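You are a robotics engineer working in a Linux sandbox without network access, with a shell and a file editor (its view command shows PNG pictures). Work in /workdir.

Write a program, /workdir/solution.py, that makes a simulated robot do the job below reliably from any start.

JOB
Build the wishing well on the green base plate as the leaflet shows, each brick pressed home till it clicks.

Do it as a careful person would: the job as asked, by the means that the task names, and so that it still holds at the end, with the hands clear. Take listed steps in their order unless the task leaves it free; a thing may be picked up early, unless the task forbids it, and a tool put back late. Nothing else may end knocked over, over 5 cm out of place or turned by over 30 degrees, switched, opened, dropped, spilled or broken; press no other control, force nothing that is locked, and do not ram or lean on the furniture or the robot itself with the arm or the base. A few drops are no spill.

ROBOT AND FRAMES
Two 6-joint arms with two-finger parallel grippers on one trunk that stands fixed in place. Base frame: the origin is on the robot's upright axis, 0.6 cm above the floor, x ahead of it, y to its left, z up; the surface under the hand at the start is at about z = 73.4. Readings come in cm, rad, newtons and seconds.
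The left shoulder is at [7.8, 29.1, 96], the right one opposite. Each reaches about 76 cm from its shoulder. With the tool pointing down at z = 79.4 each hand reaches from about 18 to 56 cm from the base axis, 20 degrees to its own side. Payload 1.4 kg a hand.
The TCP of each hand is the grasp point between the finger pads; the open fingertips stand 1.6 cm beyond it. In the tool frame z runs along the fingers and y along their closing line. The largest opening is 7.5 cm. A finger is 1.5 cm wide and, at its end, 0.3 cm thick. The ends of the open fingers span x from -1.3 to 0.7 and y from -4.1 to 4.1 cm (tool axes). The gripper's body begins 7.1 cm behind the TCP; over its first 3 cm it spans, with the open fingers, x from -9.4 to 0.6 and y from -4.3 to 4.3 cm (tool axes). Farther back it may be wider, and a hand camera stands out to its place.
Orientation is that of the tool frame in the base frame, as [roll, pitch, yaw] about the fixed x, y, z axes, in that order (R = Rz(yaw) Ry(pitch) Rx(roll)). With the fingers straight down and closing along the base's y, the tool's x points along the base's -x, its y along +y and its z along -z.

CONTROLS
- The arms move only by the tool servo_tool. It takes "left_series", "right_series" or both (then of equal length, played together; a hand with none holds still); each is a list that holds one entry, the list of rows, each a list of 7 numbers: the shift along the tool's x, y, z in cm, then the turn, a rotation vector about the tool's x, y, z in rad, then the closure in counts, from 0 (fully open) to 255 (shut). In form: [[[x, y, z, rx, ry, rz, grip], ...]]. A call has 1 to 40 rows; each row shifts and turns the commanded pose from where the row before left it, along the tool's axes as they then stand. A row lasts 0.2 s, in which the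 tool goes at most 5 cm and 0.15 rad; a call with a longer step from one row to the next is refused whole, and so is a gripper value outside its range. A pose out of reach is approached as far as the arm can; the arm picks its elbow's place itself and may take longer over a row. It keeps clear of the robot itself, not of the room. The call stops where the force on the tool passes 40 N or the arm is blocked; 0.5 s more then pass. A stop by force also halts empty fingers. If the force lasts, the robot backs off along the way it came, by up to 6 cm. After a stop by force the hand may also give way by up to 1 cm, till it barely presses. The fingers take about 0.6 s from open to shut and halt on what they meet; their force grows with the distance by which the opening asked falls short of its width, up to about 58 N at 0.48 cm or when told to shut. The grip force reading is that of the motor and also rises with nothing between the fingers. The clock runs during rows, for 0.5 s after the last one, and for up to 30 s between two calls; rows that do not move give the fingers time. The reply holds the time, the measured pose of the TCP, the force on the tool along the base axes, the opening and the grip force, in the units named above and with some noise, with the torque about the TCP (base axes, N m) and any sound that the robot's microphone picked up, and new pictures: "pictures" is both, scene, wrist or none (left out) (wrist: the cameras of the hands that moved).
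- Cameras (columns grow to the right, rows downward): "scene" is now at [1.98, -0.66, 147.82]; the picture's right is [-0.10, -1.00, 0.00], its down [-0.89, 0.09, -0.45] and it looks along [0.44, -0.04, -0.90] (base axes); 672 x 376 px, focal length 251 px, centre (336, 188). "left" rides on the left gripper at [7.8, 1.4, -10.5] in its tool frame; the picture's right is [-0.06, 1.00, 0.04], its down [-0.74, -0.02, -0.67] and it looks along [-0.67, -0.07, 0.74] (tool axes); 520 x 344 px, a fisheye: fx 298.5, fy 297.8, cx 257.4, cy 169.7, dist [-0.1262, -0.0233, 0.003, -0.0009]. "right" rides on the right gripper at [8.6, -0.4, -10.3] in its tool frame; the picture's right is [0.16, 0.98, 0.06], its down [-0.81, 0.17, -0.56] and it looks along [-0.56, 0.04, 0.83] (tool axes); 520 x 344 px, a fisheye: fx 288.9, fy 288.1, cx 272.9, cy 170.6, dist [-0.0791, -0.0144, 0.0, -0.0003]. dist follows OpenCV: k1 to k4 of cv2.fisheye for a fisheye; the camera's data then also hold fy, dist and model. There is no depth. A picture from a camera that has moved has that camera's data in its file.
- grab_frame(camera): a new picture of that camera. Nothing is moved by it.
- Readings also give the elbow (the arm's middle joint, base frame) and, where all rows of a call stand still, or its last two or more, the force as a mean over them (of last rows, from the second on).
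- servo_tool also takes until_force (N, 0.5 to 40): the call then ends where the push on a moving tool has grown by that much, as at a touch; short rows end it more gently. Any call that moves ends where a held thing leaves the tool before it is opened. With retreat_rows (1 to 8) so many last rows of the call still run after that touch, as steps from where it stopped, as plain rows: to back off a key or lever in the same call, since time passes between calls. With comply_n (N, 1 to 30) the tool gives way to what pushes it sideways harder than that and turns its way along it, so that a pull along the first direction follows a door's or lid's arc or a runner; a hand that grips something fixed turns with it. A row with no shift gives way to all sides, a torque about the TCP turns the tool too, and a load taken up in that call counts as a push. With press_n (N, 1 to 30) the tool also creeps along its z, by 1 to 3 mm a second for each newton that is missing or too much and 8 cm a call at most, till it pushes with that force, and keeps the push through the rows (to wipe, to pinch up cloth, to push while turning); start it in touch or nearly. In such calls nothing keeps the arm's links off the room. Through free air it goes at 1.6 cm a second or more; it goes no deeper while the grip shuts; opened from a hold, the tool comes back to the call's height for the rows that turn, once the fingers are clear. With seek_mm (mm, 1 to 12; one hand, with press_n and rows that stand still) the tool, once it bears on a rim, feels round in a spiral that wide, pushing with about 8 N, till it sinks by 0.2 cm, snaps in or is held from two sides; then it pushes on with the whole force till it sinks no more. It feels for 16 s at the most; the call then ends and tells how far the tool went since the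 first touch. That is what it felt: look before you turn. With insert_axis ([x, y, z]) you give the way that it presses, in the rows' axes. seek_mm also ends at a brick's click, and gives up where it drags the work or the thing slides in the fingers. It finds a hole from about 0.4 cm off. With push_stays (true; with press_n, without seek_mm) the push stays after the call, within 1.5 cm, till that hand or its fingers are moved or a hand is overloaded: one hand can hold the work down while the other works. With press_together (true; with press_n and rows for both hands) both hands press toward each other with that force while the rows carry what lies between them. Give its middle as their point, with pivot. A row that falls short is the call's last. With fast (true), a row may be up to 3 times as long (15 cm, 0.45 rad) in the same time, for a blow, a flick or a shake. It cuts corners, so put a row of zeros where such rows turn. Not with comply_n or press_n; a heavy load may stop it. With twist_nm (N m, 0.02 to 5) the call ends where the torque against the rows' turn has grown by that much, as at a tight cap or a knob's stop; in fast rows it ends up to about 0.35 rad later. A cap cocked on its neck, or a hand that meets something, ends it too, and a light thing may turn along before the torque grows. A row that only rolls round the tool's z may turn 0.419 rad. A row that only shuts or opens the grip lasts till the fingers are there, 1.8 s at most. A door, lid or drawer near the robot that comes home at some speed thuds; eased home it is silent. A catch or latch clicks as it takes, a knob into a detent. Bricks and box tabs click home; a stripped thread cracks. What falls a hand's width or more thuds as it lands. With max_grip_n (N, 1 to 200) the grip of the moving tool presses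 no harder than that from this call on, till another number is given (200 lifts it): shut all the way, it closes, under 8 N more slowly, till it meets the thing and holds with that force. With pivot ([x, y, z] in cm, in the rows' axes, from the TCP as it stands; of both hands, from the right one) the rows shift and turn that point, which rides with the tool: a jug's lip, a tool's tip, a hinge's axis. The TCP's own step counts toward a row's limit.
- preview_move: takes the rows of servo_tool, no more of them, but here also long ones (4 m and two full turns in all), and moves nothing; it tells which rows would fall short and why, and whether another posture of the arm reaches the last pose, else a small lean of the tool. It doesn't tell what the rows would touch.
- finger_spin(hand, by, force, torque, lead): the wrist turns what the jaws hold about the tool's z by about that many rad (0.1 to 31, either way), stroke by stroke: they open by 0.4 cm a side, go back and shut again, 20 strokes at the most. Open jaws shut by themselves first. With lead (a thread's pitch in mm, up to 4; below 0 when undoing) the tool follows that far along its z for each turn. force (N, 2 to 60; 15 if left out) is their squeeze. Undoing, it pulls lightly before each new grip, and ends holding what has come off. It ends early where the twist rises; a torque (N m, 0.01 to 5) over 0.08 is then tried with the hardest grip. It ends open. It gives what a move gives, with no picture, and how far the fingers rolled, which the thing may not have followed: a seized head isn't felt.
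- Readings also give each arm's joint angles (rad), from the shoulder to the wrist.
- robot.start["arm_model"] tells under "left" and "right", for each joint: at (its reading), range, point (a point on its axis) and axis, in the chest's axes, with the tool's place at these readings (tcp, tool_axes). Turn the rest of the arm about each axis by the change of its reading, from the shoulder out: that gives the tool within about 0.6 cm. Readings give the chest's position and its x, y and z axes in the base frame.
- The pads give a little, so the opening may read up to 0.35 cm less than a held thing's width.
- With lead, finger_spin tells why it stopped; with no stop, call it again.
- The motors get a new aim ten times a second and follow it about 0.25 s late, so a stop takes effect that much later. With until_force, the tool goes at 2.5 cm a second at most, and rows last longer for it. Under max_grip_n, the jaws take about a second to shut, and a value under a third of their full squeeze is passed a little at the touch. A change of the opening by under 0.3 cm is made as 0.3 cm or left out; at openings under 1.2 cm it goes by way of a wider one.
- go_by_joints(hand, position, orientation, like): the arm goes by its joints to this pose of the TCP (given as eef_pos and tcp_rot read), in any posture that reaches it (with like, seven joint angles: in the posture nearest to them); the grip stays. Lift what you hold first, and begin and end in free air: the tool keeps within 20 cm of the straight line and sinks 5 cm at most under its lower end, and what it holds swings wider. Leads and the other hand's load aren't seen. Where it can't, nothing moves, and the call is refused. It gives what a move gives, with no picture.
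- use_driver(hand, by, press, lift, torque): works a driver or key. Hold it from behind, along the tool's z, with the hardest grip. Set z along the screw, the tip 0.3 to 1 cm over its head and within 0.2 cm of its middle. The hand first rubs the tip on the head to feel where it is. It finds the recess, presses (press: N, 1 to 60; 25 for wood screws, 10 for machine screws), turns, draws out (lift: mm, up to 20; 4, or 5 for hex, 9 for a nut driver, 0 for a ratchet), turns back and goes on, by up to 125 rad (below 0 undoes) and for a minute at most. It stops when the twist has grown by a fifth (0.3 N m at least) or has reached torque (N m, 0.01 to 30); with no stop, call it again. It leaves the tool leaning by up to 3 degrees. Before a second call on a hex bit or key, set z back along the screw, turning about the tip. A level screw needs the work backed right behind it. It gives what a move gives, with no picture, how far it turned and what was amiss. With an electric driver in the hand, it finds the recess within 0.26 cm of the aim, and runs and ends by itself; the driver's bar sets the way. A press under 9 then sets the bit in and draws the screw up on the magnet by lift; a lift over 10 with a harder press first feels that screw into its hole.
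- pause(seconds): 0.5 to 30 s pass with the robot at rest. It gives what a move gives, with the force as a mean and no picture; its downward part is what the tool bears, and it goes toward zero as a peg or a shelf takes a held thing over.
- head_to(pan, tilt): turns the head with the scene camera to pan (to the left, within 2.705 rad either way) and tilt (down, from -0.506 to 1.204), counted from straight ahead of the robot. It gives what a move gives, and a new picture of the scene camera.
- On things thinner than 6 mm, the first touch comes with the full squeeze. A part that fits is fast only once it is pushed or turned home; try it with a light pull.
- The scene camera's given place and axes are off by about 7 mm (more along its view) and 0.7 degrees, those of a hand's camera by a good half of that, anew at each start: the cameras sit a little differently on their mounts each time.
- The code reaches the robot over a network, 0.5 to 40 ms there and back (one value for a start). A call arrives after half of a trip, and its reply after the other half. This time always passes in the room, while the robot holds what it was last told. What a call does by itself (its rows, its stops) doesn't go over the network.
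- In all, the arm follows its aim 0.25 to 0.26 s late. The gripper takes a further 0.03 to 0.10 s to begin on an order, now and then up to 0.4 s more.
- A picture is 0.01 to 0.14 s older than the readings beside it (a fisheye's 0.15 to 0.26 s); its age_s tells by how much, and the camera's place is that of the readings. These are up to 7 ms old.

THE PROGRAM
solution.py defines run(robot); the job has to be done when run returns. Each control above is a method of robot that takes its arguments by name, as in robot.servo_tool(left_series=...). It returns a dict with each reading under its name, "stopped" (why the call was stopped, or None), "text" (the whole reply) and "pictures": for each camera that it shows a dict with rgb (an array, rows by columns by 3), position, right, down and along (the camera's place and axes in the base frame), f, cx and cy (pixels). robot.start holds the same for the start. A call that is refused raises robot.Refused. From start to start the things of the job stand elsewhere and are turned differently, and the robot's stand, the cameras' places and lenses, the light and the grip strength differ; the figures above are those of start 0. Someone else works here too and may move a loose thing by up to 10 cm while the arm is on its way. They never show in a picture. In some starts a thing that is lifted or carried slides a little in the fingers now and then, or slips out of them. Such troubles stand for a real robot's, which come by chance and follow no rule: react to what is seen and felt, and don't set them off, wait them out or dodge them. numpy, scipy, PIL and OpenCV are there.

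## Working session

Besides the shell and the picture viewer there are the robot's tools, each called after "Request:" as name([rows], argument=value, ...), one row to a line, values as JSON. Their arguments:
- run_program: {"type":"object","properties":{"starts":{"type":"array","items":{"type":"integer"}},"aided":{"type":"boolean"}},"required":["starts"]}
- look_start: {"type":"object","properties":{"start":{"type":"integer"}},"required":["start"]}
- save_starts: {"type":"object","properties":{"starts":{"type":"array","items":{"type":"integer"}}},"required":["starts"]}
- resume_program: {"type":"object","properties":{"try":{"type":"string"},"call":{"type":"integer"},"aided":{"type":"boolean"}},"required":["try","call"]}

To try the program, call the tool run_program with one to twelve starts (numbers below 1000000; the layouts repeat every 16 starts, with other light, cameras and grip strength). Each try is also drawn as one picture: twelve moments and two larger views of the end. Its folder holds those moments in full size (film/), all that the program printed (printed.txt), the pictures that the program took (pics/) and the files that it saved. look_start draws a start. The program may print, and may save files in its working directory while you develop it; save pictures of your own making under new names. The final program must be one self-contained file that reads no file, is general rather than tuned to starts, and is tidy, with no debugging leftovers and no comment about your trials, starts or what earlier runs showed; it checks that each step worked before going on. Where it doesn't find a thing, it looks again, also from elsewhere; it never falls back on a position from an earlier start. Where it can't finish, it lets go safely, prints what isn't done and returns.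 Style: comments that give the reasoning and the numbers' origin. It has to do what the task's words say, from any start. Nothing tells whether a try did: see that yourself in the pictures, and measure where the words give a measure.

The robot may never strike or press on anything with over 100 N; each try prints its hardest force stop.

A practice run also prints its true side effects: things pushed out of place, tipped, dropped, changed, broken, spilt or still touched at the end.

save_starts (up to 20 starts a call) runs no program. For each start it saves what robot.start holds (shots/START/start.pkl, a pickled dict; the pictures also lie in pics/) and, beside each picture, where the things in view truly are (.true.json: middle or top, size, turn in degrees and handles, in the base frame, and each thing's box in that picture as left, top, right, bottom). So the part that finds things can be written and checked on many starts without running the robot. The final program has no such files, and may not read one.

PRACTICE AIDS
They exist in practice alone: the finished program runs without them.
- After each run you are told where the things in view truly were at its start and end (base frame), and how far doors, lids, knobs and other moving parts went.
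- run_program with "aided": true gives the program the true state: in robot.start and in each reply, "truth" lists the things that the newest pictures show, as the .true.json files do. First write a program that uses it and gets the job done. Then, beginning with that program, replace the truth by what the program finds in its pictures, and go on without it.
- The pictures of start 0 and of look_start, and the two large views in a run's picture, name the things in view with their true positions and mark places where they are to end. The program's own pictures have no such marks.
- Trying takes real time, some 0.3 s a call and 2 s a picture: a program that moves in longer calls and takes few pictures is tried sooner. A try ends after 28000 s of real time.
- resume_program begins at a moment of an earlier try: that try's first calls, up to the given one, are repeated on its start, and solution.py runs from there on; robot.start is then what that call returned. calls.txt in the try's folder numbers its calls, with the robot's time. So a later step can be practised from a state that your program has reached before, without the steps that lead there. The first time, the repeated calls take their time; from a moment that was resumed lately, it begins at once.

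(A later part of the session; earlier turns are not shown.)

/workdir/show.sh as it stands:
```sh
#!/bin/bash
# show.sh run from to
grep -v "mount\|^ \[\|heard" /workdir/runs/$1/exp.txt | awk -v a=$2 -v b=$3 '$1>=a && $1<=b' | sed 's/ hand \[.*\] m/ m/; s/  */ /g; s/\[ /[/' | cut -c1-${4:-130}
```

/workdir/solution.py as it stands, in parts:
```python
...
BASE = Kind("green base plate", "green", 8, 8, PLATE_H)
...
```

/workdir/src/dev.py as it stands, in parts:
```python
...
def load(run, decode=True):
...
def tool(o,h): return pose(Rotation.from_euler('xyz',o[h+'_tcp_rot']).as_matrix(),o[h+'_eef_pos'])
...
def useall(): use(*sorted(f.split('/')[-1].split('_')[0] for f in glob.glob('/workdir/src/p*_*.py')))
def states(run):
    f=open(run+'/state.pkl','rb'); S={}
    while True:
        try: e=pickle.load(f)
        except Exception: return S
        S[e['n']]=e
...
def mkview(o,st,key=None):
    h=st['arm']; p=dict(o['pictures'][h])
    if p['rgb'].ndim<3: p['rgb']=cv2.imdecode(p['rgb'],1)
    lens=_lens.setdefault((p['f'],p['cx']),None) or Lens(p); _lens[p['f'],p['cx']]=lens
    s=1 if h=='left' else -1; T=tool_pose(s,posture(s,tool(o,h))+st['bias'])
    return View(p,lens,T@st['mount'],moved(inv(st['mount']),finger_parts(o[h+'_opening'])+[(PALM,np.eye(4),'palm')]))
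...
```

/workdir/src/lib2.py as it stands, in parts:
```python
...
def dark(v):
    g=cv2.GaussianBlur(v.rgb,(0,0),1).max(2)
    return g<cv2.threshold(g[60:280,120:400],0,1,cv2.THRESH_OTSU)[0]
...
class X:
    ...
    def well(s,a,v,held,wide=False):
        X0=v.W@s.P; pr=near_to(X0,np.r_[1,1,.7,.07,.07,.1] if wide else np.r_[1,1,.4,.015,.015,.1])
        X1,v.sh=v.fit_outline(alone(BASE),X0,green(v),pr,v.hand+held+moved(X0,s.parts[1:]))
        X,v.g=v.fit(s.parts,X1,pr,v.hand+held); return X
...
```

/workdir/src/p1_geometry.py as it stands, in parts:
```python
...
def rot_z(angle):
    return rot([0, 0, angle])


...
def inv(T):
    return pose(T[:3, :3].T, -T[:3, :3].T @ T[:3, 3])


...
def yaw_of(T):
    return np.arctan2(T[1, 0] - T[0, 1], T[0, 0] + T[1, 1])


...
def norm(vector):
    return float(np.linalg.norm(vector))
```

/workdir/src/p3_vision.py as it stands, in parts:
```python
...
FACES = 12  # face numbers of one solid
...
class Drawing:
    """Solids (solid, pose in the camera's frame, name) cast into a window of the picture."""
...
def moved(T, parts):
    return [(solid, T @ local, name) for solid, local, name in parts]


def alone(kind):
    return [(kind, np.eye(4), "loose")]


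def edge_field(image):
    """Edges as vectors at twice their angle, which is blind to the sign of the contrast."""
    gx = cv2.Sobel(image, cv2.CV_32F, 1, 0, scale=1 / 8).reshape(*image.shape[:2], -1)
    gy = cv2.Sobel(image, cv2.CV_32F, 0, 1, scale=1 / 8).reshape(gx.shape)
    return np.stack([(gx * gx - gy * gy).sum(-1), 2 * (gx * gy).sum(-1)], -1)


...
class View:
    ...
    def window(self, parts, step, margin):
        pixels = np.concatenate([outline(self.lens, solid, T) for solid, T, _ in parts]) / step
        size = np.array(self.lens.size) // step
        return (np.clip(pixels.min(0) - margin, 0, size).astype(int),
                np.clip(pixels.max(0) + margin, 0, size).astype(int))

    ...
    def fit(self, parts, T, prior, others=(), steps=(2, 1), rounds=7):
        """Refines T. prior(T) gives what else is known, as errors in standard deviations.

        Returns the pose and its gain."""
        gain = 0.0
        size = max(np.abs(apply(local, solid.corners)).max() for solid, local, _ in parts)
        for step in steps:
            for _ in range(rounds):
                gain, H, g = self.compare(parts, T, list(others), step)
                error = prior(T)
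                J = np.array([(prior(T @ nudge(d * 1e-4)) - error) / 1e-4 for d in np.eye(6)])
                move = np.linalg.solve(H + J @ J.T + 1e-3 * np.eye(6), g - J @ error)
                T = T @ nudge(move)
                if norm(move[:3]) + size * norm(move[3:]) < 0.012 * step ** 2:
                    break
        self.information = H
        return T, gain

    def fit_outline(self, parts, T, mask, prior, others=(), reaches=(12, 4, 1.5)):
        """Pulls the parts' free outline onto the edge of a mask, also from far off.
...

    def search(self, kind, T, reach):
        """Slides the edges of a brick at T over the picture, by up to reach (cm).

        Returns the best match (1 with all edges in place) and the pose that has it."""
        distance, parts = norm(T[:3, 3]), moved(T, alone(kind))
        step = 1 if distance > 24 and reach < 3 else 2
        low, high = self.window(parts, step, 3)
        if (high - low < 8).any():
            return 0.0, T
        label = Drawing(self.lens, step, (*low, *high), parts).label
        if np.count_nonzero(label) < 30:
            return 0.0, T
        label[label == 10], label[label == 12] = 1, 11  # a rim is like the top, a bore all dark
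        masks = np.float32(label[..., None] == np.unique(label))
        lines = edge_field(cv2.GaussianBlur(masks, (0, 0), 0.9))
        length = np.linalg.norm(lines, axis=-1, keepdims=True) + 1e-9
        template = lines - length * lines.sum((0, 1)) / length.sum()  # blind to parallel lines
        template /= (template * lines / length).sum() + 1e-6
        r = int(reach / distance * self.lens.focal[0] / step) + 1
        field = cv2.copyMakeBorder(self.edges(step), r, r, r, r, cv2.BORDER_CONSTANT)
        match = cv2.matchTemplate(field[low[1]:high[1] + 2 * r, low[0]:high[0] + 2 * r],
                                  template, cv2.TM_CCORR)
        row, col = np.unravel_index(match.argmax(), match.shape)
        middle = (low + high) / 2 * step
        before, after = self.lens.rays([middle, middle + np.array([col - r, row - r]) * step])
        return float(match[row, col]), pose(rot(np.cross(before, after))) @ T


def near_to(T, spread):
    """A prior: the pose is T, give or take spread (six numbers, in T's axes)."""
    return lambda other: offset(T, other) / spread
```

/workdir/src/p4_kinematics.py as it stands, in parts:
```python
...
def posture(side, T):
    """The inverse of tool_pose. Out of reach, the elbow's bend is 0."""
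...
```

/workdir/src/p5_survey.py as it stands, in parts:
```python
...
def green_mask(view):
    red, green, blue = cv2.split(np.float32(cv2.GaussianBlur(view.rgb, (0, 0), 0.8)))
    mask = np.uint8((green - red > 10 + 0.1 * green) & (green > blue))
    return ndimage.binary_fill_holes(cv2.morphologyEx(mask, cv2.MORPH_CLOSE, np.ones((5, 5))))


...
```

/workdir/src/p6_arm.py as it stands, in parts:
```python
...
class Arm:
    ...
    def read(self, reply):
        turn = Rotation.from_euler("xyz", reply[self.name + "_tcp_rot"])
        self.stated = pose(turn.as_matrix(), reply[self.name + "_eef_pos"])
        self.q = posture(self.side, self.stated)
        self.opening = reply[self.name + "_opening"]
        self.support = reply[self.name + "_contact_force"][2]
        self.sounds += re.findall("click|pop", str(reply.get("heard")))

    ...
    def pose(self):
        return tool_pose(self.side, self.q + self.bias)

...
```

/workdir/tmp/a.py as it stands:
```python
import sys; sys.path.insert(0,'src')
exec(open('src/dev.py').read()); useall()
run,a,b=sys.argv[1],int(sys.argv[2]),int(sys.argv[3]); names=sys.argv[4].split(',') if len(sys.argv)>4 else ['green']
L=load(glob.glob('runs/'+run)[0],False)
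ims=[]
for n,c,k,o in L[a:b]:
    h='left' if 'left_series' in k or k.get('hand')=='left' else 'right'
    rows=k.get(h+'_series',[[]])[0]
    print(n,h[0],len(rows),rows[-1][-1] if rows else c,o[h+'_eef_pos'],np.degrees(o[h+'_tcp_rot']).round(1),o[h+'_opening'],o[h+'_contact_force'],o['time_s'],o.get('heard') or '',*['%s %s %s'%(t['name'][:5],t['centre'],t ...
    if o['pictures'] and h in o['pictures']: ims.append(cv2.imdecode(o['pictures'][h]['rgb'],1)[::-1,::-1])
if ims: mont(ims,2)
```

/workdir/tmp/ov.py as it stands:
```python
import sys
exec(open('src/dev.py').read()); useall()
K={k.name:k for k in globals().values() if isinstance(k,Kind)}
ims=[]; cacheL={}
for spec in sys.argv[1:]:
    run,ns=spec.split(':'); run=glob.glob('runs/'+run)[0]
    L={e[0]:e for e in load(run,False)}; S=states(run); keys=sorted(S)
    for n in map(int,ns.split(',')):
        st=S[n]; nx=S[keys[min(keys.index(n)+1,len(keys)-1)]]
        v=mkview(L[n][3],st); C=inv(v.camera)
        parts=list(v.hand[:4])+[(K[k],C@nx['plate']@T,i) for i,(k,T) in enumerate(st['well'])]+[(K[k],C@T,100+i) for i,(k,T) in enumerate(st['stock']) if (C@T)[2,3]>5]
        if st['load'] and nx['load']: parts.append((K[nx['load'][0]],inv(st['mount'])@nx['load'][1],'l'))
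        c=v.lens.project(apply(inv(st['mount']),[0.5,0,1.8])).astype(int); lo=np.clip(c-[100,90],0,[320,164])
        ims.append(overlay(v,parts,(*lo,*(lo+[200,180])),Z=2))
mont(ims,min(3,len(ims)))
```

View /workdir/tmp/m.png

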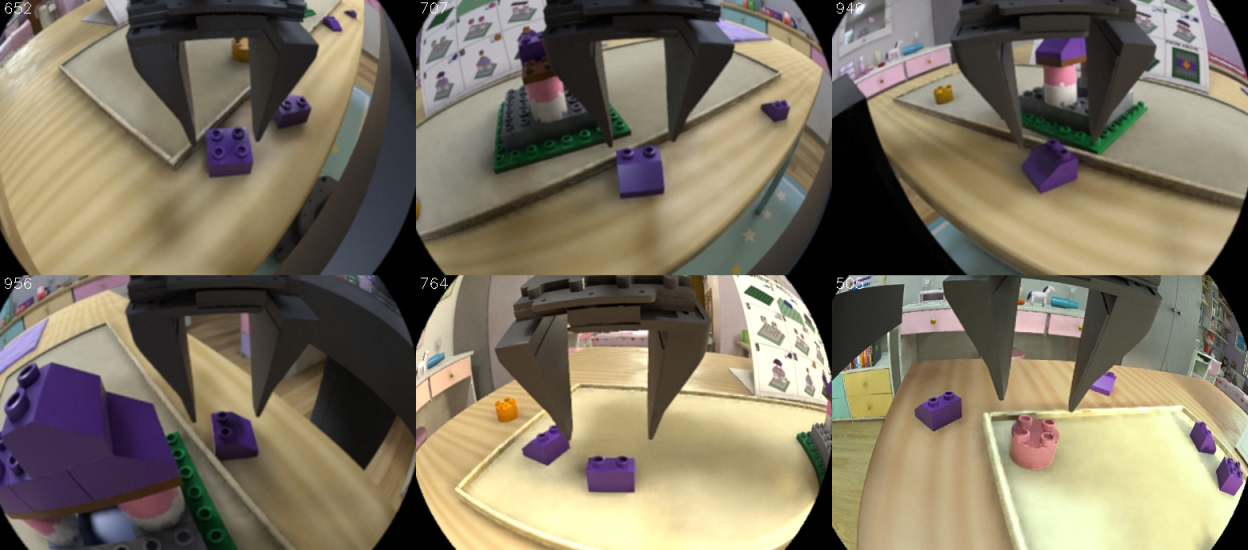

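```bash
cd /workdir; export OMP_NUM_THREADS=1; cat > tmp/j.py <<'E'
import sys
exec(open('src/dev.py').read()); useall()
L=load('runs/021_start14',False)
print(L[0][3]['arm_model']['right']['joints'] if 'joints' in L[0][3]['arm_model']['right'] else L[0][3]['arm_model']['right'])
for n,c,k,o in L[916:926]: print(n,o['right_joint angles'],posture(-1,tool(o,'right')))
for run in sorted(glob.glob('runs/021*')):
    L=load(run,False)
    print(run,[(n,h[0],o[h+'_joint angles'][3],round(posture(s,tool(o,h))[2],2)) for n,c,k,o in L[1:] for h,s in(('left',1),('right',-1)) if posture(s,tool(o,h))[2]<0.33][:30])
E
python tmp/j.py; grep -h bearings runs/021*/exp.txt
```

```text
{'at': [-0.6271, 0.0747, 0.0, 1.70117, 1.36066, 1.58266, -0.6243], 'range': [[-2.58309, 3.01942], [-1.53589, 2.05949], [0.0, 0.0], [0.03491, 3.05433], [-1.53589, 1.53589], [0.03491, 3.10669], [-2.05949, 2.05949]], 'point': [[6.0, -30.0, -4.09], [7.62, -31.17, 0.0], [7.62, -31.17, 0.0], [9.22, -32.33, 26.33], [29.63, -47.12, 27.21], [32.86, -49.46, 19.83], [29.65, -47.19, 16.28]], 'axis': [[0.0, 0.0, 1.0], [0.5867, 0.8098, 0.0], [0.0, 0.0, 0.0], [0.5867, 0.8098, 0.0], [0.5867, 0.8098, 0.0], [-0.8098, 0.5867, -0.005], [-0.0029, -0.0126, -0.9999]], 'slides': [False, False, False, False, False, False, False], 'tcp': [25.21, -47.34, 3.2], 'tool_axes': [[-1.0, 0.0028, 0.0029], [0.0028, 0.9999, -0.0126], [-0.0029, -0.0126, -0.9999]]}
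916 [0.26, 0.846, 0.0, 1.052, 0.929, 1.651, 0.319] [ 0.26  0.85  0.81  1.17 -0.08 -0.32]
917 [0.044, 1.414, 0.0, 0.305, 1.154, 1.321, -0.553] [0.04 1.41 0.08 1.39 0.25 0.55]
918 [0.044, 1.414, 0.0, 0.305, 1.154, 1.321, -0.553] [0.04 1.41 0.07 1.39 0.25 0.55]
919 [0.031, 1.585, 0.0, 0.012, 1.164, 1.279, -0.552] [0.03 1.37 0.22 1.18 0.29 0.55]
920 [0.031, 1.574, 0.0, -0.002, 1.152, 1.279, -0.552] [0.03 1.34 0.23 1.15 0.29 0.55]
921 [0.03, 1.468, 0.0, 0.187, 1.19, 1.276, -0.552] [0.03 1.43 0.03 1.39 0.3  0.55]
922 [-1.206, 1.319, 0.0, 0.037, 1.541, 1.513, 0.014] [-1.21  1.12  0.21  1.57  0.06 -0.01]
923 [-1.208, 1.122, 0.0, 0.401, 1.475, 1.511, 0.016] [-1.21  1.12  0.16  1.72  0.06 -0.02]
924 [-1.3, -0.024, 0.0, 1.972, 1.161, 1.534, -0.021] [-1.3  -0.02  1.73  1.4   0.04  0.02]
925 [-1.3, -0.024, 0.0, 1.972, 1.161, 1.534, -0.021] [-1.3  -0.02  1.73  1.4   0.04  0.02]
runs/021_start0 [(676, 'l', 0.517, np.float64(0.27)), (677, 'l', 0.344, np.float64(0.12))]
runs/021_start1 [(5, 'l', 0.557, np.float64(0.31)), (6, 'l', 0.557, np.float64(0.31)), (430, 'r', 0.541, np.float64(0.31)), (431, 'r', 0.541, np.float64(0.31))]
runs/021_start11 [(10, 'r', 0.522, np.float64(0.27)), (11, 'r', 0.522, np.float64(0.28))]
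runs/021_start12 [(215, 'l', 0.298, np.float64(0.0)), (216, 'l', 0.335, np.float64(0.11)), (217, 'l', 0.346, np.float64(0.11)), (218, 'l', 0.36, np.float64(0.15)), (219, 'l', 0.44, np.float64(0.19)), (220, 'l', 0.475, np.float64(0.24)), (221, 'l', 0.52, np.float64(0.29)), (222, 'l', 0.38, np.float64(0.13)), (279, 'l', 0.578, np.float64(0.33))]
runs/021_start14 [(87, 'r', 0.461, np.float64(0.23)), (88, 'r', 0.461, np.float64(0.22)), (196, 'r', 0.325, np.float64(0.08)), (197, 'r', 0.325, np.float64(0.06)), (198, 'r', 0.293, np.float64(0.03)), (199, 'r', 0.38, np.float64(0.14)), (200, 'r', 0.461, np.float64(0.23)), (201, 'r', 0.454, np.float64(0.22)), (275, 'r', 0.435, np.float64(0.2)), (276, 'r', 0.468, np.float64(0.22)), (277, 'r', 0.518, np.float64(0.28)), (278, 'r', 0.539, np.float64(0.3)), (279, 'r', 0.538, np.float64(0.3)), (280, 'r', 0.565, np.float64(0.32)), (284, 'r', 0.565, np.float64(0.32)), (285, 'r', 0.407, np.float64(0.15)), (301, 'r', 0.565, np.float64(0.32)), (309, 'r', 0.503, np.float64(0.26)), (917, 'r', 0.305, np.float64(0.08)), (918, 'r', 0.305, np.float64(0.07)), (919, 'r', 0.012, np.float64(0.22)), (920, 'r', -0.002, np.float64(0.23)), (921, 'r', 0.187, np.float64(0.03)), (922, 'r', 0.037, np.float64(0.21)), (923, 'r', 0.401, np.float64(0.16)), (1062, 'l', 0.473, np.float64(0.23)), (1063, 'l', 0.552, np.float64(0.3)), (1064, 'l', 0.552, np.float64(0.3)), (1065, 'l', 0.508, np.float64(0.26)), (1066, 'l', 0.508, np.float64(0.26))]
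runs/021_start5 [(7, 'l', 0.52, np.float64(0.27)), (8, 'l', 0.515, np.float64(0.28)), (34, 'l', 0.525, np.float64(0.28)), (35, 'l', 0.525, np.float64(0.28)), (534, 'l', 0.319, np.float64(0.07)), (535, 'l', 0.319, np.float64(0.08)), (536, 'l', 0.4, np.float64(0.17)), (539, 'l', 0.511, np.float64(0.27)), (540, 'l', 0.511, np.float64(0.27)), (761, 'r', 0.536, np.float64(0.29)), (762, 'r', 0.536, np.float64(0.29)), (763, 'r', 0.529, np.float64(0.29)), (764, 'r', 0.529, np.float64(0.29)), (765, 'r', 0.552, np.float64(0.31)), (766, 'r', 0.552, np.float64(0.31)), (770, 'r', 0.461, np.float64(0.22))]
runs/021_start6 [(124, 'l', 0.389, np.float64(0.17)), (125, 'l', 0.393, np.float64(0.15)), (126, 'l', 0.445, np.float64(0.21)), (127, 'l', 0.436, np.float64(0.19)), (128, 'l', 0.433, np.float64(0.19)), (129, 'l', 0.468, np.float64(0.24)), (130, 'l', 0.504, np.float64(0.27)), (131, 'l', 0.494, np.float64(0.26)), (132, 'l', 0.353, np.float64(0.12)), (147, 'l', 0.41, np.float64(0.16)), (148, 'l', 0.354, np.float64(0.11)), (149, 'l', 0.41, np.float64(0.16)), (150, 'l', 0.456, np.float64(0.21)), (151, 'l', 0.485, np.float64(0.25)), (152, 'l', 0.504, np.float64(0.26)), (153, 'l', 0.522, np.float64(0.28)), (154, 'l', 0.367, np.float64(0.14)), (155, 'l', 0.367, np.float64(0.14))]
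runs/021_start8 []
 22 bearings [ 40.39 -11.22  73.47   0.26] [ 1.5  0.   1.3 -0.   0.1 -3.2  1.4 -0.6  1.  -3.2 -0.1  1.5] cost 12.079947483151102 worst 1.6269702822834768
 22 bearings [ 48.65 -17.36  75.09  -0.36] [-0.5  0.   0.7  1.8  0.1  0.6 -0.4 -0.6  0.8  3.3 -1.8 -0.7] cost 12.15981604951478 worst 2.2336828851785557
 21 bearings [41.57  2.68 73.21  0.3 ] [ 1.7 -0.5  1.8  0.7 -2.8  1.1 -0.2 -0.3  1.3  0.8  0.   0.8] cost 60.82754905610626 worst 29.833487975105935
 42 bearings [41.41  2.61 73.24  0.3 ] [ 1.4 -0.7  2.   0.7 -2.7  1.2 -0.3 -0.7  1.9  0.6  0.2  0.7] cost 62.476433047609625 worst 28.345972333979173
 64 bearings [41.5   2.65 73.17  0.31] [ 1.5 -0.5  2.   0.6 -2.6  1.4 -0.2 -0.4  1.7  0.4 -0.   0.6] cost 12.528014583623147 worst 1.7514014956792756
 21 bearings [37.8  -7.4  73.91  0.43] [-1.6 -0.7  1.1 -2.7  2.  -3.5 -0.1 -0.6  0.9 -0.3 -1.6 -3. ] cost 13.932486748197705 worst 2.0573816562888743
 22 bearings [ 51.14 -16.87  73.69  -0.15] [ 0.6  0.5 -0.   2.8 -0.4  0.3  0.2 -0.9  1.2  0.8 -1.7 -1.4] cost 7.390330635518863 worst 1.4523276123515376
 22 bearings [ 49.88 -16.56  73.62   0.18] [ 0.1 -1.1  2.2 -4.5 -1.2 -2.5 -0.9 -0.9  0.9 -2.5  1.   0.2] cost 17.51343945678995 worst 2.100947028010521
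 21 bearings [44.8  -6.29 74.36  0.36] [ 0.3 -0.4  0.8 -1.1 -1.  -1.7  0.9 -1.   1.3 -1.6 -2.1  0.7] cost 10.216048171577865 worst 1.5581460808022622
 21 bearings [40.39  4.42 74.79 -0.14] [-0.9 -0.9  1.4 -5.8  0.6 -0.3 -0.5  0.1  0.3 -2.3 -2.4 -4. ] cost 14.05032679349454 worst 2.145337113456072
```

```bash
cd /workdir; ./show.sh 021_start11 194 273 120; grep -A7 "bearings" runs/021_start11/exp.txt | cut -c1-150
```

```text
194 check [0.2 0.2 0.0| 0.2 0.1 -0.1] rawz 1.0 m0.72 ['click']
194 STEP 3 grey 2x6 brick t=388 cost 1.4 [37.97 35.85 74.53]
197 hover [('purple 2x2 brick', 0.83, array([3.4, 10.7, -1.3])), ('grey 2x6 brick', 0.64, array([-0.2, -0. , -0.6]))]
197 grasp left 10 0 cost 1.4 seat
199 refine [-0.1 -0.7 0.3|-0.2 -0.3 0.1] 0.58
204 ground 0.36 room 2.13 F 3.5
205 refine [-1.6 1.0 -1.6|-0.1 0.7 0.2] 0.56
207 shut [1.1 -0.0 0.5| 0.0 0.1 -0.0] 3.06
209 load [-0.7 0.0 1.9|-0.1 -0.5 0.1] m0.52
211 miss [-1.5 0.8 27.1|-0.2 0.9 -0.3] m0.60
213 miss [-1.0 3.1 13.8| 0.3 0.5 0.3] m0.59
217 miss [0.2 2.0 4.4| 0.1 0.1 -0.4] m0.59
217 rests [0.3 2. 4.2]
219 slide 0.8 [-0.1 -3.4 0. ]
221 miss [0.8 -0.2 4.3|-0.2 0.2 -0.2] m0.59
221 rests [-1. -0.2 6.4]
225 slide 1.7 [2.3 1.7 -0. ]
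228 miss [0.8 -0.3 4.6|-0.5 -0.1 -0.2] m0.59
228 rests [-0.7 -0.2 6.4]
232 slide 1.7 [1.7 1.4 -0.4]
235 miss [0.9 -0.2 4.4|-0.3 0.2 -0.1] m0.58
235 rests [-0.8 -0.1 6.4]
239 slide 1.7 [2.3 1.4 -0.1]
243 miss [0.9 -0.3 4.5|-0.5 0.2 -0.2] m0.59
243 rests [-0.8 -0.2 6.4]
248 slide 2.3 [2.7 1.3 -0.4]
252 miss [2.4 0.2 4.4|-0.6 0.2 -0.1] m0.59
252 rests [0.7 0.2 6.4]
255 slide 1.2 [-2.5 -1. -0.1]
258 miss [1.5 0.1 4.2|-0.2 0.5 0.3] m0.58
258 rests [-0.4 0.2 6.4]
262 slide 1.7 [2. -0.2 0.2]
265 miss [1.9 -0.3 4.6|-0.6 0.1 0.2] m0.59
265 rests [0.4 -0.2 6.4]
269 slide 1.7 [-2.2 1. -0.5]
272 check [-0.9 7.6 4.2|-0.7 0.3 -7.0] rawz 4.1 m0.23 []
272 TROUBLE the grey 2x6 brick is not on its seat
 21 bearings [41.57  2.68 73.21  0.3 ] [ 1.7 -0.5  1.8  0.7 -2.8  1.1 -0.2 -0.3  1.3  0.8  0.   0.8] cost 60.82754905610626 worst 29.833487975105935
 21 [[ -0.5  -0.6   0.3   1.1  -0.3   0.6  -0.1  -0.2]
 [  0.8  11.7  -0.8  -2.   -0.1   0.9  -0.7  -0.2]
 [ -0.3  -3.1   0.9   1.2  -0.8   0.2  -0.4   0.8]
 [  0.4 -29.8  -0.1   0.    0.   -0.5   0.2   0.2]
 [  0.7  -4.2  -0.    1.1   0.1   0.7  -0.2  -1.3]
 [  2.2  -4.5  -0.3   0.1  -0.2   0.4   0.5  -0.5]]
 21 TROUBLE the pictures of the base plate disagree
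--
 42 bearings [41.41  2.61 73.24  0.3 ] [ 1.4 -0.7  2.   0.7 -2.7  1.2 -0.3 -0.7  1.9  0.6  0.2  0.7] cost 62.476433047609625 worst 28.345972333979173
 42 [[ -0.6   0.5   0.3  -0.2  -0.1   0.6   0.1  -0.8]
 [  1.1  12.2  -1.1  -1.2  -0.4   0.9  -0.5  -0.2]
 [ -0.2  -3.3   0.7   1.1  -0.9   0.3  -0.6   1. ]
 [ -0.  -28.3   0.2   0.2  -0.6  -0.3   0.8   0.4]
 [  1.5  -5.4  -0.3   1.1   0.3   0.9  -0.4  -1.4]
 [  1.8  -4.7  -0.6   0.3  -0.6   0.6   0.8  -0.3]]
 42 TROUBLE the pictures of the base plate disagree
--
 64 bearings [41.5   2.65 73.17  0.31] [ 1.5 -0.5  2.   0.6 -2.6  1.4 -0.2 -0.4  1.7  0.4 -0.   0.6] cost 12.528014583623147 worst 1.7514014956792756
 64 [[ 0.2 -0.9  0.4  0.1 -0.2  0.8 -0.  -0.5]
 [ 0.9  1.6 -0.9 -1.1 -0.2  0.7 -0.7  0. ]
 [-1.2  1.   0.3 -0.1 -0.8  0.1 -0.4  0.9]
 [ 0.1 -0.4  0.2  0.2 -0.4 -0.5  0.4  0.7]
 [ 0.  -0.1 -0.   1.   0.2  0.5 -0.2 -1.2]
 [ 0.5  1.4 -1.3 -0.7 -0.8  0.5  0.6 -0.2]]
 64 facing [12. 13.]
```

```bash
cd /workdir; export OMP_NUM_THREADS=1; ./show.sh 021_start12 605 629 160; python tmp/ov.py 021_start12:625,629,650,663,676,688
```

```text
605 check [0.3 -0.3 0.0|-0.6 -1.3 0.0] rawz -0.4 m0.58 ['click']
605 STEP 8 purple slope t=840 cost 0.4 [33.11 -37.32 74.74]
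609 hover [('purple slope', 0.85, array([0.2, 0.3, -0. ])), ('purple slope', 0.78, array([6.8, 8. , 0. ]))]
609 grasp right 10 0 cost 0.4 seat
611 refine [0.4 -0.1 0.7| 0.1 0.1 -0.0] 0.82
616 ground 0.43 room 5.61 F 8.4
617 refine [2.4 1.4 -2.1| 0.7 -2.0 -0.5] 0.82
619 shut [-0.1 -0.0 -0.1| 0.0 0.3 -0.0] 3.08
621 load [-1.4 0.2 2.1|-0.5 -0.8 -0.2] m0.51
623 miss [6.3 3.0 42.2|-0.8 -0.0 -0.3] m0.41
625 miss [1.4 1.1 27.7| 1.3 -0.4 -1.4] m0.42
629 miss [0.2 0.8 18.7| 0.2 -0.3 0.3] m0.40
629 rests [0.8 0.9 19.2]
```

View /workdir/tmp/m.png

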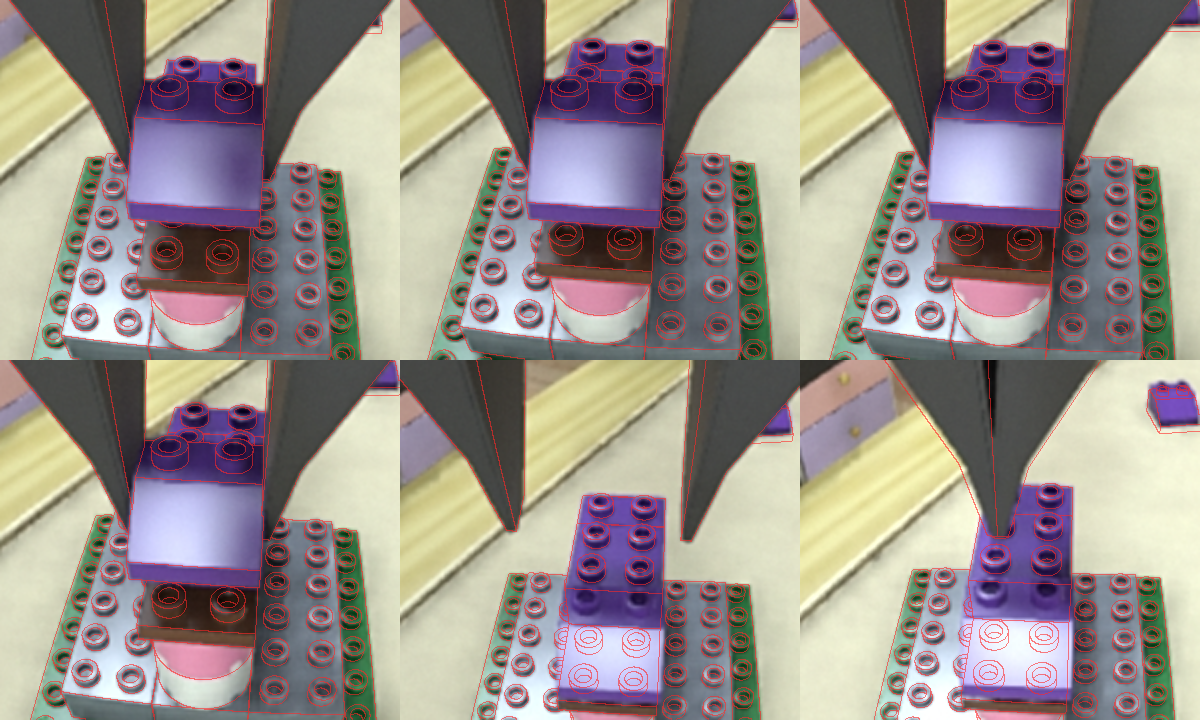

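```bash
cd /workdir; export OMP_NUM_THREADS=1; python tmp/a.py 021_start12 625 644 green | cut -c1-150; python tmp/a.py 021_start12 671 677 green | cut -c1-150; ./show.sh 021_start1 390 428 110;  ./show.sh 021_start1 465 504 110
```

```text
625 r 1 255 [39.43, -11.14, 85.89] [-178.5   11.3  -65. ] 3.08 [0.6, 0.7, -0.3] 876.4  green [38.1, -8.7, 74.8] 23.0
626 r 2 255 [39.39, -11.26, 84.99] [179.9  12.  -63.8] 3.08 [-1.4, -0.8, -0.9] 877.6  green [38.1, -8.7, 74.8] 23.0
627 r 2 255 [39.41, -11.1, 84.91] [-179.6   12.   -63.6] 3.08 [0.8, 0.2, 7.6] 878.5  green [38.1, -8.7, 74.8] 23.0
628 r 1 255 [39.39, -11.15, 84.96] [-179.7   12.1  -63.7] 3.08 [-0.3, -0.7, 2.4] 879.2  green [38.1, -8.7, 74.8] 23.0
629 r 1 255 [39.4, -11.15, 84.96] [-179.7   12.1  -63.7] 3.08 [-0.3, 0.6, 1.7] 880.0  green [38.1, -8.7, 74.8] 23.0
630 r 2 255 [39.36, -11.1, 84.93] [-179.8   12.4  -63.9] 3.08 [0.3, -0.1, 3.3] 881.2  green [38.1, -8.7, 74.8] 23.0
631 r 1 255 [39.31, -11.05, 84.93] [-179.8   12.4  -63.8] 3.08 [0.0, 0.0, 4.0] 881.9  green [38.1, -8.7, 74.8] 23.0
632 r 1 255 [39.26, -11.08, 84.93] [180.   12.6 -64. ] 3.08 [1.4, -0.7, 2.7] 882.6  green [38.1, -8.7, 74.8] 23.0
633 r 2 255 [39.17, -11.04, 84.9] [179.8  12.7 -64.1] 3.08 [-0.1, -2.8, 2.8] 883.5  green [38.1, -8.7, 74.8] 23.0
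634 r 2 255 [39.49, -11.25, 84.91] [-179.9   12.6  -64.2] 3.08 [-2.9, -0.7, 5.4] 884.5  green [38.1, -8.7, 74.8] 23.0
635 r 1 255 [39.43, -11.23, 84.94] [179.9  12.8 -64.2] 3.08 [-3.4, -1.8, 2.4] 885.2  green [38.1, -8.7, 74.8] 23.0
636 r 1 255 [39.44, -11.2, 84.95] [179.9  12.8 -64.2] 3.08 [-2.1, -0.3, 2.7] 885.9  green [38.1, -8.7, 74.8] 23.0
637 r 2 255 [39.35, -11.14, 84.92] [179.9  12.8 -63.6] 3.08 [-0.6, 0.0, 2.6] 887.1  green [38.1, -8.7, 74.8] 23.0
638 r 1 255 [39.35, -11.14, 84.94] [179.9  12.8 -63.6] 3.08 [2.4, 0.9, 2.6] 887.8  green [38.1, -8.7, 74.8] 23.0
639 r 1 255 [39.25, -11.05, 84.93] [179.8  12.9 -63.5] 3.08 [1.6, -1.1, 1.7] 888.5  green [38.1, -8.7, 74.8] 23.0
640 r 2 255 [39.22, -11.03, 84.94] [179.8  13.  -63.6] 3.08 [4.3, 0.9, 4.0] 889.4  green [38.1, -8.7, 74.8] 23.0
641 r 2 255 [39.49, -11.26, 84.93] [-179.8   12.8  -63.5] 3.08 [-1.2, 0.3, 5.3] 890.3  green [38.1, -8.7, 74.8] 23.0
642 r 1 255 [39.44, -11.16, 84.93] [-179.8   12.9  -63.5] 3.08 [-0.3, 0.0, 4.5] 891.1  green [38.1, -8.7, 74.8] 23.0
643 r 1 255 [39.45, -11.17, 84.92] [-179.8   12.9  -63.5] 3.08 [0.2, 0.0, 4.0] 891.8  green [38.1, -8.7, 74.8] 23.0
671 r 1 255 [39.3, -11.15, 84.89] [-179.5   13.6  -63.9] 3.08 [-2.0, -0.3, 2.6] 915.3  green [38.1, -8.7, 74.8] 23.0
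672 r 2 255 [39.24, -11.03, 84.91] [-179.6   13.6  -63.9] 3.08 [-1.4, -1.4, 1.5] 916.5  green [38.1, -8.7, 74.8] 23.0
673 r 1 255 [39.22, -10.98, 84.9] [-179.7   13.6  -63.9] 3.08 [-1.0, -0.9, 1.2] 917.2  green [38.1, -8.7, 74.8] 23.0
674 r 1 112 [39.15, -10.93, 84.74] [-179.7   13.6  -64. ] 4.17 [-0.3, 0.5, 0.6] 918.1  green [38.1, -8.7, 74.8] 23.0
675 r 4 112 [39.08, -10.92, 88.82] [179.6  13.7 -64.1] 4.17 [0.1, 0.5, -0.6] 919.5  green [38.1, -8.7, 74.8] 23.0
676 r 1 112 [39.11, -10.95, 88.79] [179.6  13.7 -64.1] 4.17 [-1.3, -0.3, -0.4] 920.2  green [38.1, -8.7, 74.8] 23.0
390 refine [-2.6 0.3 -0.8|-0.4 1.3 0.5] 0.47
394 shut [-1.9 -0.0 -1.4| 0.0 -0.2 0.0] 3.05
396 load [-3.0 0.4 1.4| 0.4 -1.0 0.7] m0.30
398 miss [-5.5 1.1 20.6| 0.1 1.8 -0.0] m0.35
400 miss [-2.2 -2.4 9.6|-0.2 0.4 -0.2] m0.34
404 miss [-1.3 -2.0 4.8|-0.2 0.4 -0.0] m0.33
404 rests [-0.5 -1.9 4.2]
408 slide 1.7 [0.6 4.8 0. ]
410 well share 0.71
410 miss [-1.4 1.6 4.4|-0.4 0.3 -0.1] m0.33
410 rests [-1.2 1.7 4.2]
413 slide 1.2 [1.6 -4.2 0.5]
415 miss [-2.9 -1.9 5.2|-0.6 -0.4 0.5] m0.32
415 rests [-1.5 -1.7 4.2]
418 slide 1.2 [2. 3.5 0.3]
420 well share 0.77
420 miss [-1.9 0.0 5.3| 0.1 0.1 -0.1] m0.34
420 rests [0. 0.3 3.9]
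423 press 23 [] [-2.9 -2.7 -5.2]
428 check [6.8 0.1 4.2|-1.5 1.9 1.0] rawz 2.4 m0.21 []
428 TROUBLE the white round brick is not on its seat
466 load [-2.3 0.6 3.8| 0.0 0.1 1.0] m0.31
468 miss [-1.6 2.1 19.9| 0.0 1.3 0.2] m0.38
470 miss [-0.0 -1.1 11.7|-0.5 0.2 0.2] m0.36
477 miss [1.2 -0.5 2.3|-0.4 -0.1 -0.3] m0.35
477 rests [0.1 -0.1 3.3]
480 press 23 [] [-4.1 -1.6 -9.4]
485 check [5.8 -0.2 1.1|-0.9 -0.4 -1.2] rawz 1.1 m0.52 []
485 REGRASP
496 miss [0.4 0.1 0.2|-0.5 -0.4 0.0] m0.31
496 rests [0.4 0.1 0.2]
499 press 23 [] [-2.7 -0.6 -6. ]
504 check [6.4 0.7 4.2|-1.2 0.2 -1.2] rawz 1.8 m0.49 []
504 TROUBLE the white round brick is not on its seat
```

```bash
cd /workdir; export OMP_NUM_THREADS=1; python tmp/ov.py 021_start1:396,420,428,466,477,485,496,504,449; python tmp/a.py 021_start1 476 487 white,green | cut -c1-210; python tmp/ov.py 021_start1:396,420,428,466,477,485,496,504
```

```text
476 r 1 255 [52.18, -19.08, 80.76] [-178.9   20.7 -132.1] 3.02 [3.9, 0.4, 3.6] 653.2  green [49.4, -18.0, 75.6] 159.0 white [52.4, -19.1, 79.1] -21.0 white [47.2, -14.6, 79.2] -20.0
477 r 1 255 [52.17, -19.06, 80.74] [-178.9   20.6 -132.1] 3.02 [1.9, -0.8, 3.5] 654.0  green [49.4, -18.0, 75.6] 159.0 white [52.4, -19.1, 79.1] -21.0 white [47.2, -14.6, 79.2] -20.0
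478 r 4 255 [52.13, -19.12, 80.57] [-178.9   20.6 -132.1] 3.02 [1.7, 0.3, 7.3] 655.6  green [49.4, -18.0, 75.6] 159.0 white [52.3, -19.1, 79.0] -21.0 white [47.2, -14.6, 79.2] -20.0
479 r 4 255 [52.03, -19.13, 80.13] [-178.9   20.4 -132. ] 3.02 [1.5, 0.4, 13.5] 656.9  green [49.4, -18.0, 75.6] 159.0 white [52.4, -19.1, 78.8] -20.0 white [47.2, -14.6, 79.2] -20.0
480 r 4 255 [51.77, -19.22, 79.78] [-179.    19.9 -132.1] 3.02 [1.2, 1.0, 19.8] 658.2  green [49.4, -18.0, 75.6] 159.0 white [52.4, -19.1, 78.8] -20.0 white [47.2, -14.6, 79.2] -20.0
481 r 3 255 [52.12, -19.18, 80.3] [-178.4   20.8 -131.9] 3.02 [2.6, -0.4, 6.9] 659.3  green [49.4, -18.0, 75.6] 159.0 white [52.4, -19.1, 78.8] -20.0 white [47.2, -14.6, 79.2] -20.0
482 r 3 255 [52.19, -19.15, 80.56] [-178.2   21.2 -131.8] 3.02 [3.8, 1.2, 1.9] 660.5  green [49.4, -18.0, 75.6] 159.0 white [52.3, -19.1, 78.8] -20.0 white [47.2, -14.6, 79.2] -20.0
483 r 1 112 [51.93, -19.11, 80.45] [-178.4   20.7 -131.8] 4.22 [-1.1, 0.6, -2.0] 661.4  green [49.4, -18.0, 75.6] 159.0 white [52.3, -19.1, 78.8] -20.0 white [47.2, -14.6, 79.2] -20.0
484 r 4 112 [51.85, -19.08, 84.7] [-178.5   20.4 -131.7] 4.22 [0.6, -1.2, -1.4] 662.7  green [49.4, -18.0, 75.6] 159.0 white [52.3, -19.1, 78.8] -20.0 white [47.2, -14.6, 79.2] -20.0
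485 r 1 112 [51.84, -19.1, 84.66] [-178.6   20.4 -131.8] 4.22 [-0.4, 0.8, -0.3] 663.4  green [49.4, -18.0, 75.6] 159.0 white [52.3, -19.1, 78.8] -20.0 white [47.2, -14.6, 79.2] -20.0
486 r 1 112 [52.19, -18.88, 83.49] [-179.    19.6 -133. ] 4.22 [-2.0, -1.1, 0.2] 664.5  green [49.4, -18.0, 75.6] 159.0 white [52.3, -19.1, 78.8] -20.0 white [47.2, -14.6, 79.2] -20.0Traceback (most recent call last):
  File "/workdir/tmp/ov.py", line 9, in <module>
    st=S[n]; nx=S[keys[min(keys.index(n)+1,len(keys)-1)]]
       ~^^^
KeyError: 449
```

View /workdir/tmp/m.png

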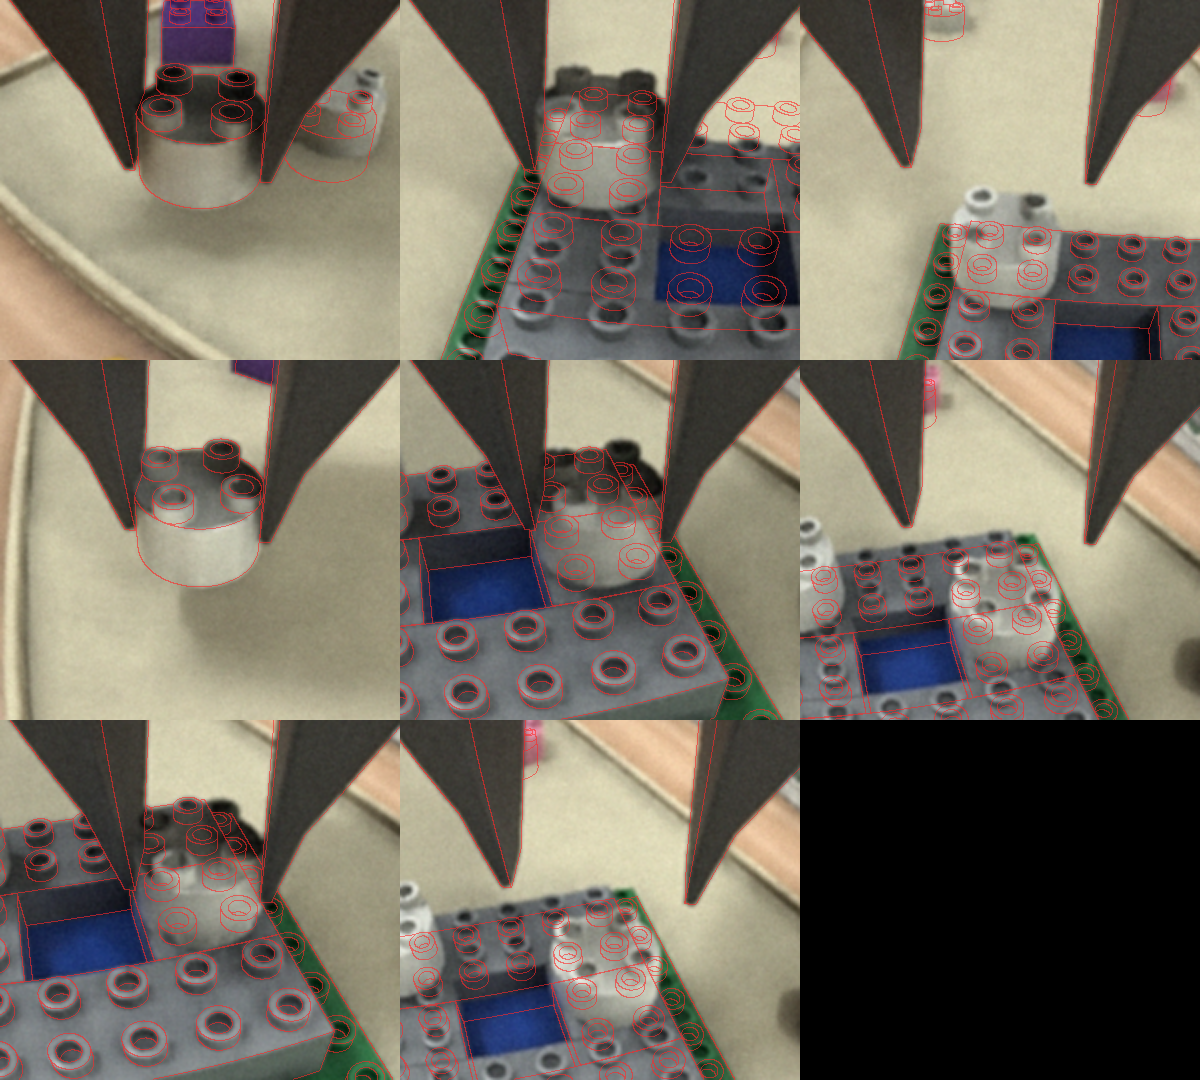

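```bash
cd /workdir; export OMP_NUM_THREADS=1 OPENBLAS_NUM_THREADS=1; python - <<'E'
import re
s=open('src/p3_vision.py').read()
old=s[s.index("    def search(self, kind, T, reach):"):s.index("        length = np.linalg.norm(lines")]
new='''    def search(self, parts, T, reach, others=()):
        """Slides the edges of the parts at T over the picture, by up to reach (cm).

        Returns the best match (1 with all edges in place) and the pose that has it."""
        distance, parts = norm(T[:3, 3]), moved(T, parts)
        step = 1 if distance > 24 and reach < 3 and len(parts) == 1 else 2
        low, high = self.window(parts, step, 3)
        if (high - low < 8).any():
            return 0.0, T
        drawn = Drawing(self.lens, step, (*low, *high), parts + list(others))
        hidden, face = drawn.part >= len(parts), (drawn.label - 1) % FACES
        if np.count_nonzero(drawn.label[~hidden]) < 30:
            return 0.0, T
        # A stud's rim looks like the top, and its bore is all dark.
        label = drawn.label - 9 * (face == 9) - (face == 11)
        masks = np.float32(label[..., None] == np.unique(label))
        lines = edge_field(cv2.GaussianBlur(masks, (0, 0), 0.9))
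        lines[cv2.dilate(np.uint8(hidden), np.ones((7, 7))) > 0] = 0
'''
s=s.replace(old,new).replace("        self.information = H\n","")
open('src/p3_vision.py','w').write(s)
for f in ('p7_find','pb_build'):
    s=open(f'src/{f}.py').read()
    s=re.sub(r'view\.search\((brick\.kind|kind|shape),',r'view.search(alone(\1),',s)
    open(f'src/{f}.py','w').write(s)
E
cat > tmp/wellset.py <<'E'
exec(open('src/dev.py').read()); useall()
import re
out=[]
for run in sorted(glob.glob('runs/021*')):
    L={e[0]:e for e in load(run,False)}; S=states(run); keys=sorted(S)
    ns={int(l.split()[0]):l.split()[1] for l in open(run+'/exp.txt') if re.match(r' *\d+ +(miss|check) ',l)}
    last=None
    for n,w in ns.items():
        if n>1010: continue
        st=S[n]; nx=S[keys[min(keys.index(n)+1,len(keys)-1)]]
        later=[S[k]['well'][len(st['well'])] for k in keys if len(S[k]['well'])>len(st['well'])]
        out.append((run[5:],n,w,L[n][3],st,nx['plate'],later[0] if later else None))
pickle.dump(out,open('tmp/wellset.pkl','wb')); print(len(out))
E
python tmp/wellset.py
cat > tmp/welltest.py <<'E'
exec(open('src/dev.py').read()); useall()
K={k.name:k for k in globals().values() if isinstance(k,Kind)}
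D=pickle.load(open('tmp/wellset.pkl','rb')); R=[]
for run,n,w,o,st,nxt,pend in D[int(sys.argv[1])::2]:
    v=mkview(o,st); C=inv(v.camera); well=[(K[k],T,i) for i,(k,T) in enumerate(st['well'])]
    held=moved(inv(st['mount'])@st['load'][1],alone(K[st['load'][0]])) if st['load'] else moved(C@st['plate']@pend[1],alone(K[pend[0]])) if pend else []
    hiding=v.hand+held; green=green_mask(v)
    T0=C@pose(rot_z(yaw_of(st['plate'])),st['plate'][:3,3]); prior=near_to(T0,[1,1,.7,.015,.015,.1])
    t=time.process_time()
    starts=[T0,v.fit_outline(alone(BASE),T0,green,prior,hiding+moved(T0,well[1:]))[0],v.search(well,T0,2,hiding)[1]]
    res=[]
    for T in starts:
        T,g=v.fit(well,T,prior,hiding,steps=(2,))
        res.append((v.camera@T,g,v.search(well,T,0,hiding)[0],v.fit_outline(alone(BASE),T,green,None,hiding+moved(T,well[1:]),(1,))[1]))
    R.append((run,n,w,len(well),st['plate'],nxt,res,time.process_time()-t))
pickle.dump(R,open('tmp/wt%s.pkl'%sys.argv[1],'wb'))
E
(timeout 570 python tmp/welltest.py 0 & timeout 570 python tmp/welltest.py 1; wait) 2>&1 | tail; ls -la tmp/wt*
```

```text
607
-rw-r--r-- 1 agent agent 303779 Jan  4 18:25 tmp/wt0.pkl
-rw-r--r-- 1 agent agent 302974 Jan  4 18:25 tmp/wt1.pkl
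```

Request:
save_starts(starts=[100,101,102,103,104,105,106,107,108,109,110,111,112,113,114,115,116,117,118,119])

```text
shots/100: start.pkl, pics/000_scene.true.json, pics/000_right.true.json, pics/000_left.true.json
shots/101: start.pkl, pics/000_scene.true.json, pics/000_right.true.json, pics/000_left.true.json
shots/102: start.pkl, pics/000_scene.true.json, pics/000_right.true.json, pics/000_left.true.json
shots/103: start.pkl, pics/000_scene.true.json, pics/000_right.true.json, pics/000_left.true.json
shots/104: start.pkl, pics/000_scene.true.json, pics/000_right.true.json, pics/000_left.true.json
shots/105: start.pkl, pics/000_scene.true.json, pics/000_right.true.json, pics/000_left.true.json
shots/106: start.pkl, pics/000_scene.true.json, pics/000_right.true.json, pics/000_left.true.json
shots/107: start.pkl, pics/000_scene.true.json, pics/000_right.true.json, pics/000_left.true.json
shots/108: start.pkl, pics/000_scene.true.json, pics/000_right.true.json, pics/000_left.true.json
shots/109: start.pkl, pics/000_scene.true.json, pics/000_right.true.json, pics/000_left.true.json
shots/110: start.pkl, pics/000_scene.true.json, pics/000_right.true.json, pics/000_left.true.json
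shots/111: start.pkl, pics/000_scene.true.json, pics/000_right.true.json, pics/000_left.true.json
shots/112: start.pkl, pics/000_scene.true.json, pics/000_right.true.json, pics/000_left.true.json
shots/113: start.pkl, pics/000_scene.true.json, pics/000_right.true.json, pics/000_left.true.json
shots/114: start.pkl, pics/000_scene.true.json, pics/000_right.true.json, pics/000_left.true.json
shots/115: start.pkl, pics/000_scene.true.json, pics/000_right.true.json, pics/000_left.true.json
shots/116: start.pkl, pics/000_scene.true.json, pics/000_right.true.json, pics/000_left.true.json
shots/117: start.pkl, pics/000_scene.true.json, pics/000_right.true.json, pics/000_left.true.json
shots/118: start.pkl, pics/000_scene.true.json, pics/000_right.true.json, pics/000_left.true.json
shots/119: start.pkl, pics/000_scene.true.json, pics/000_right.true.json, pics/000_left.true.json
```

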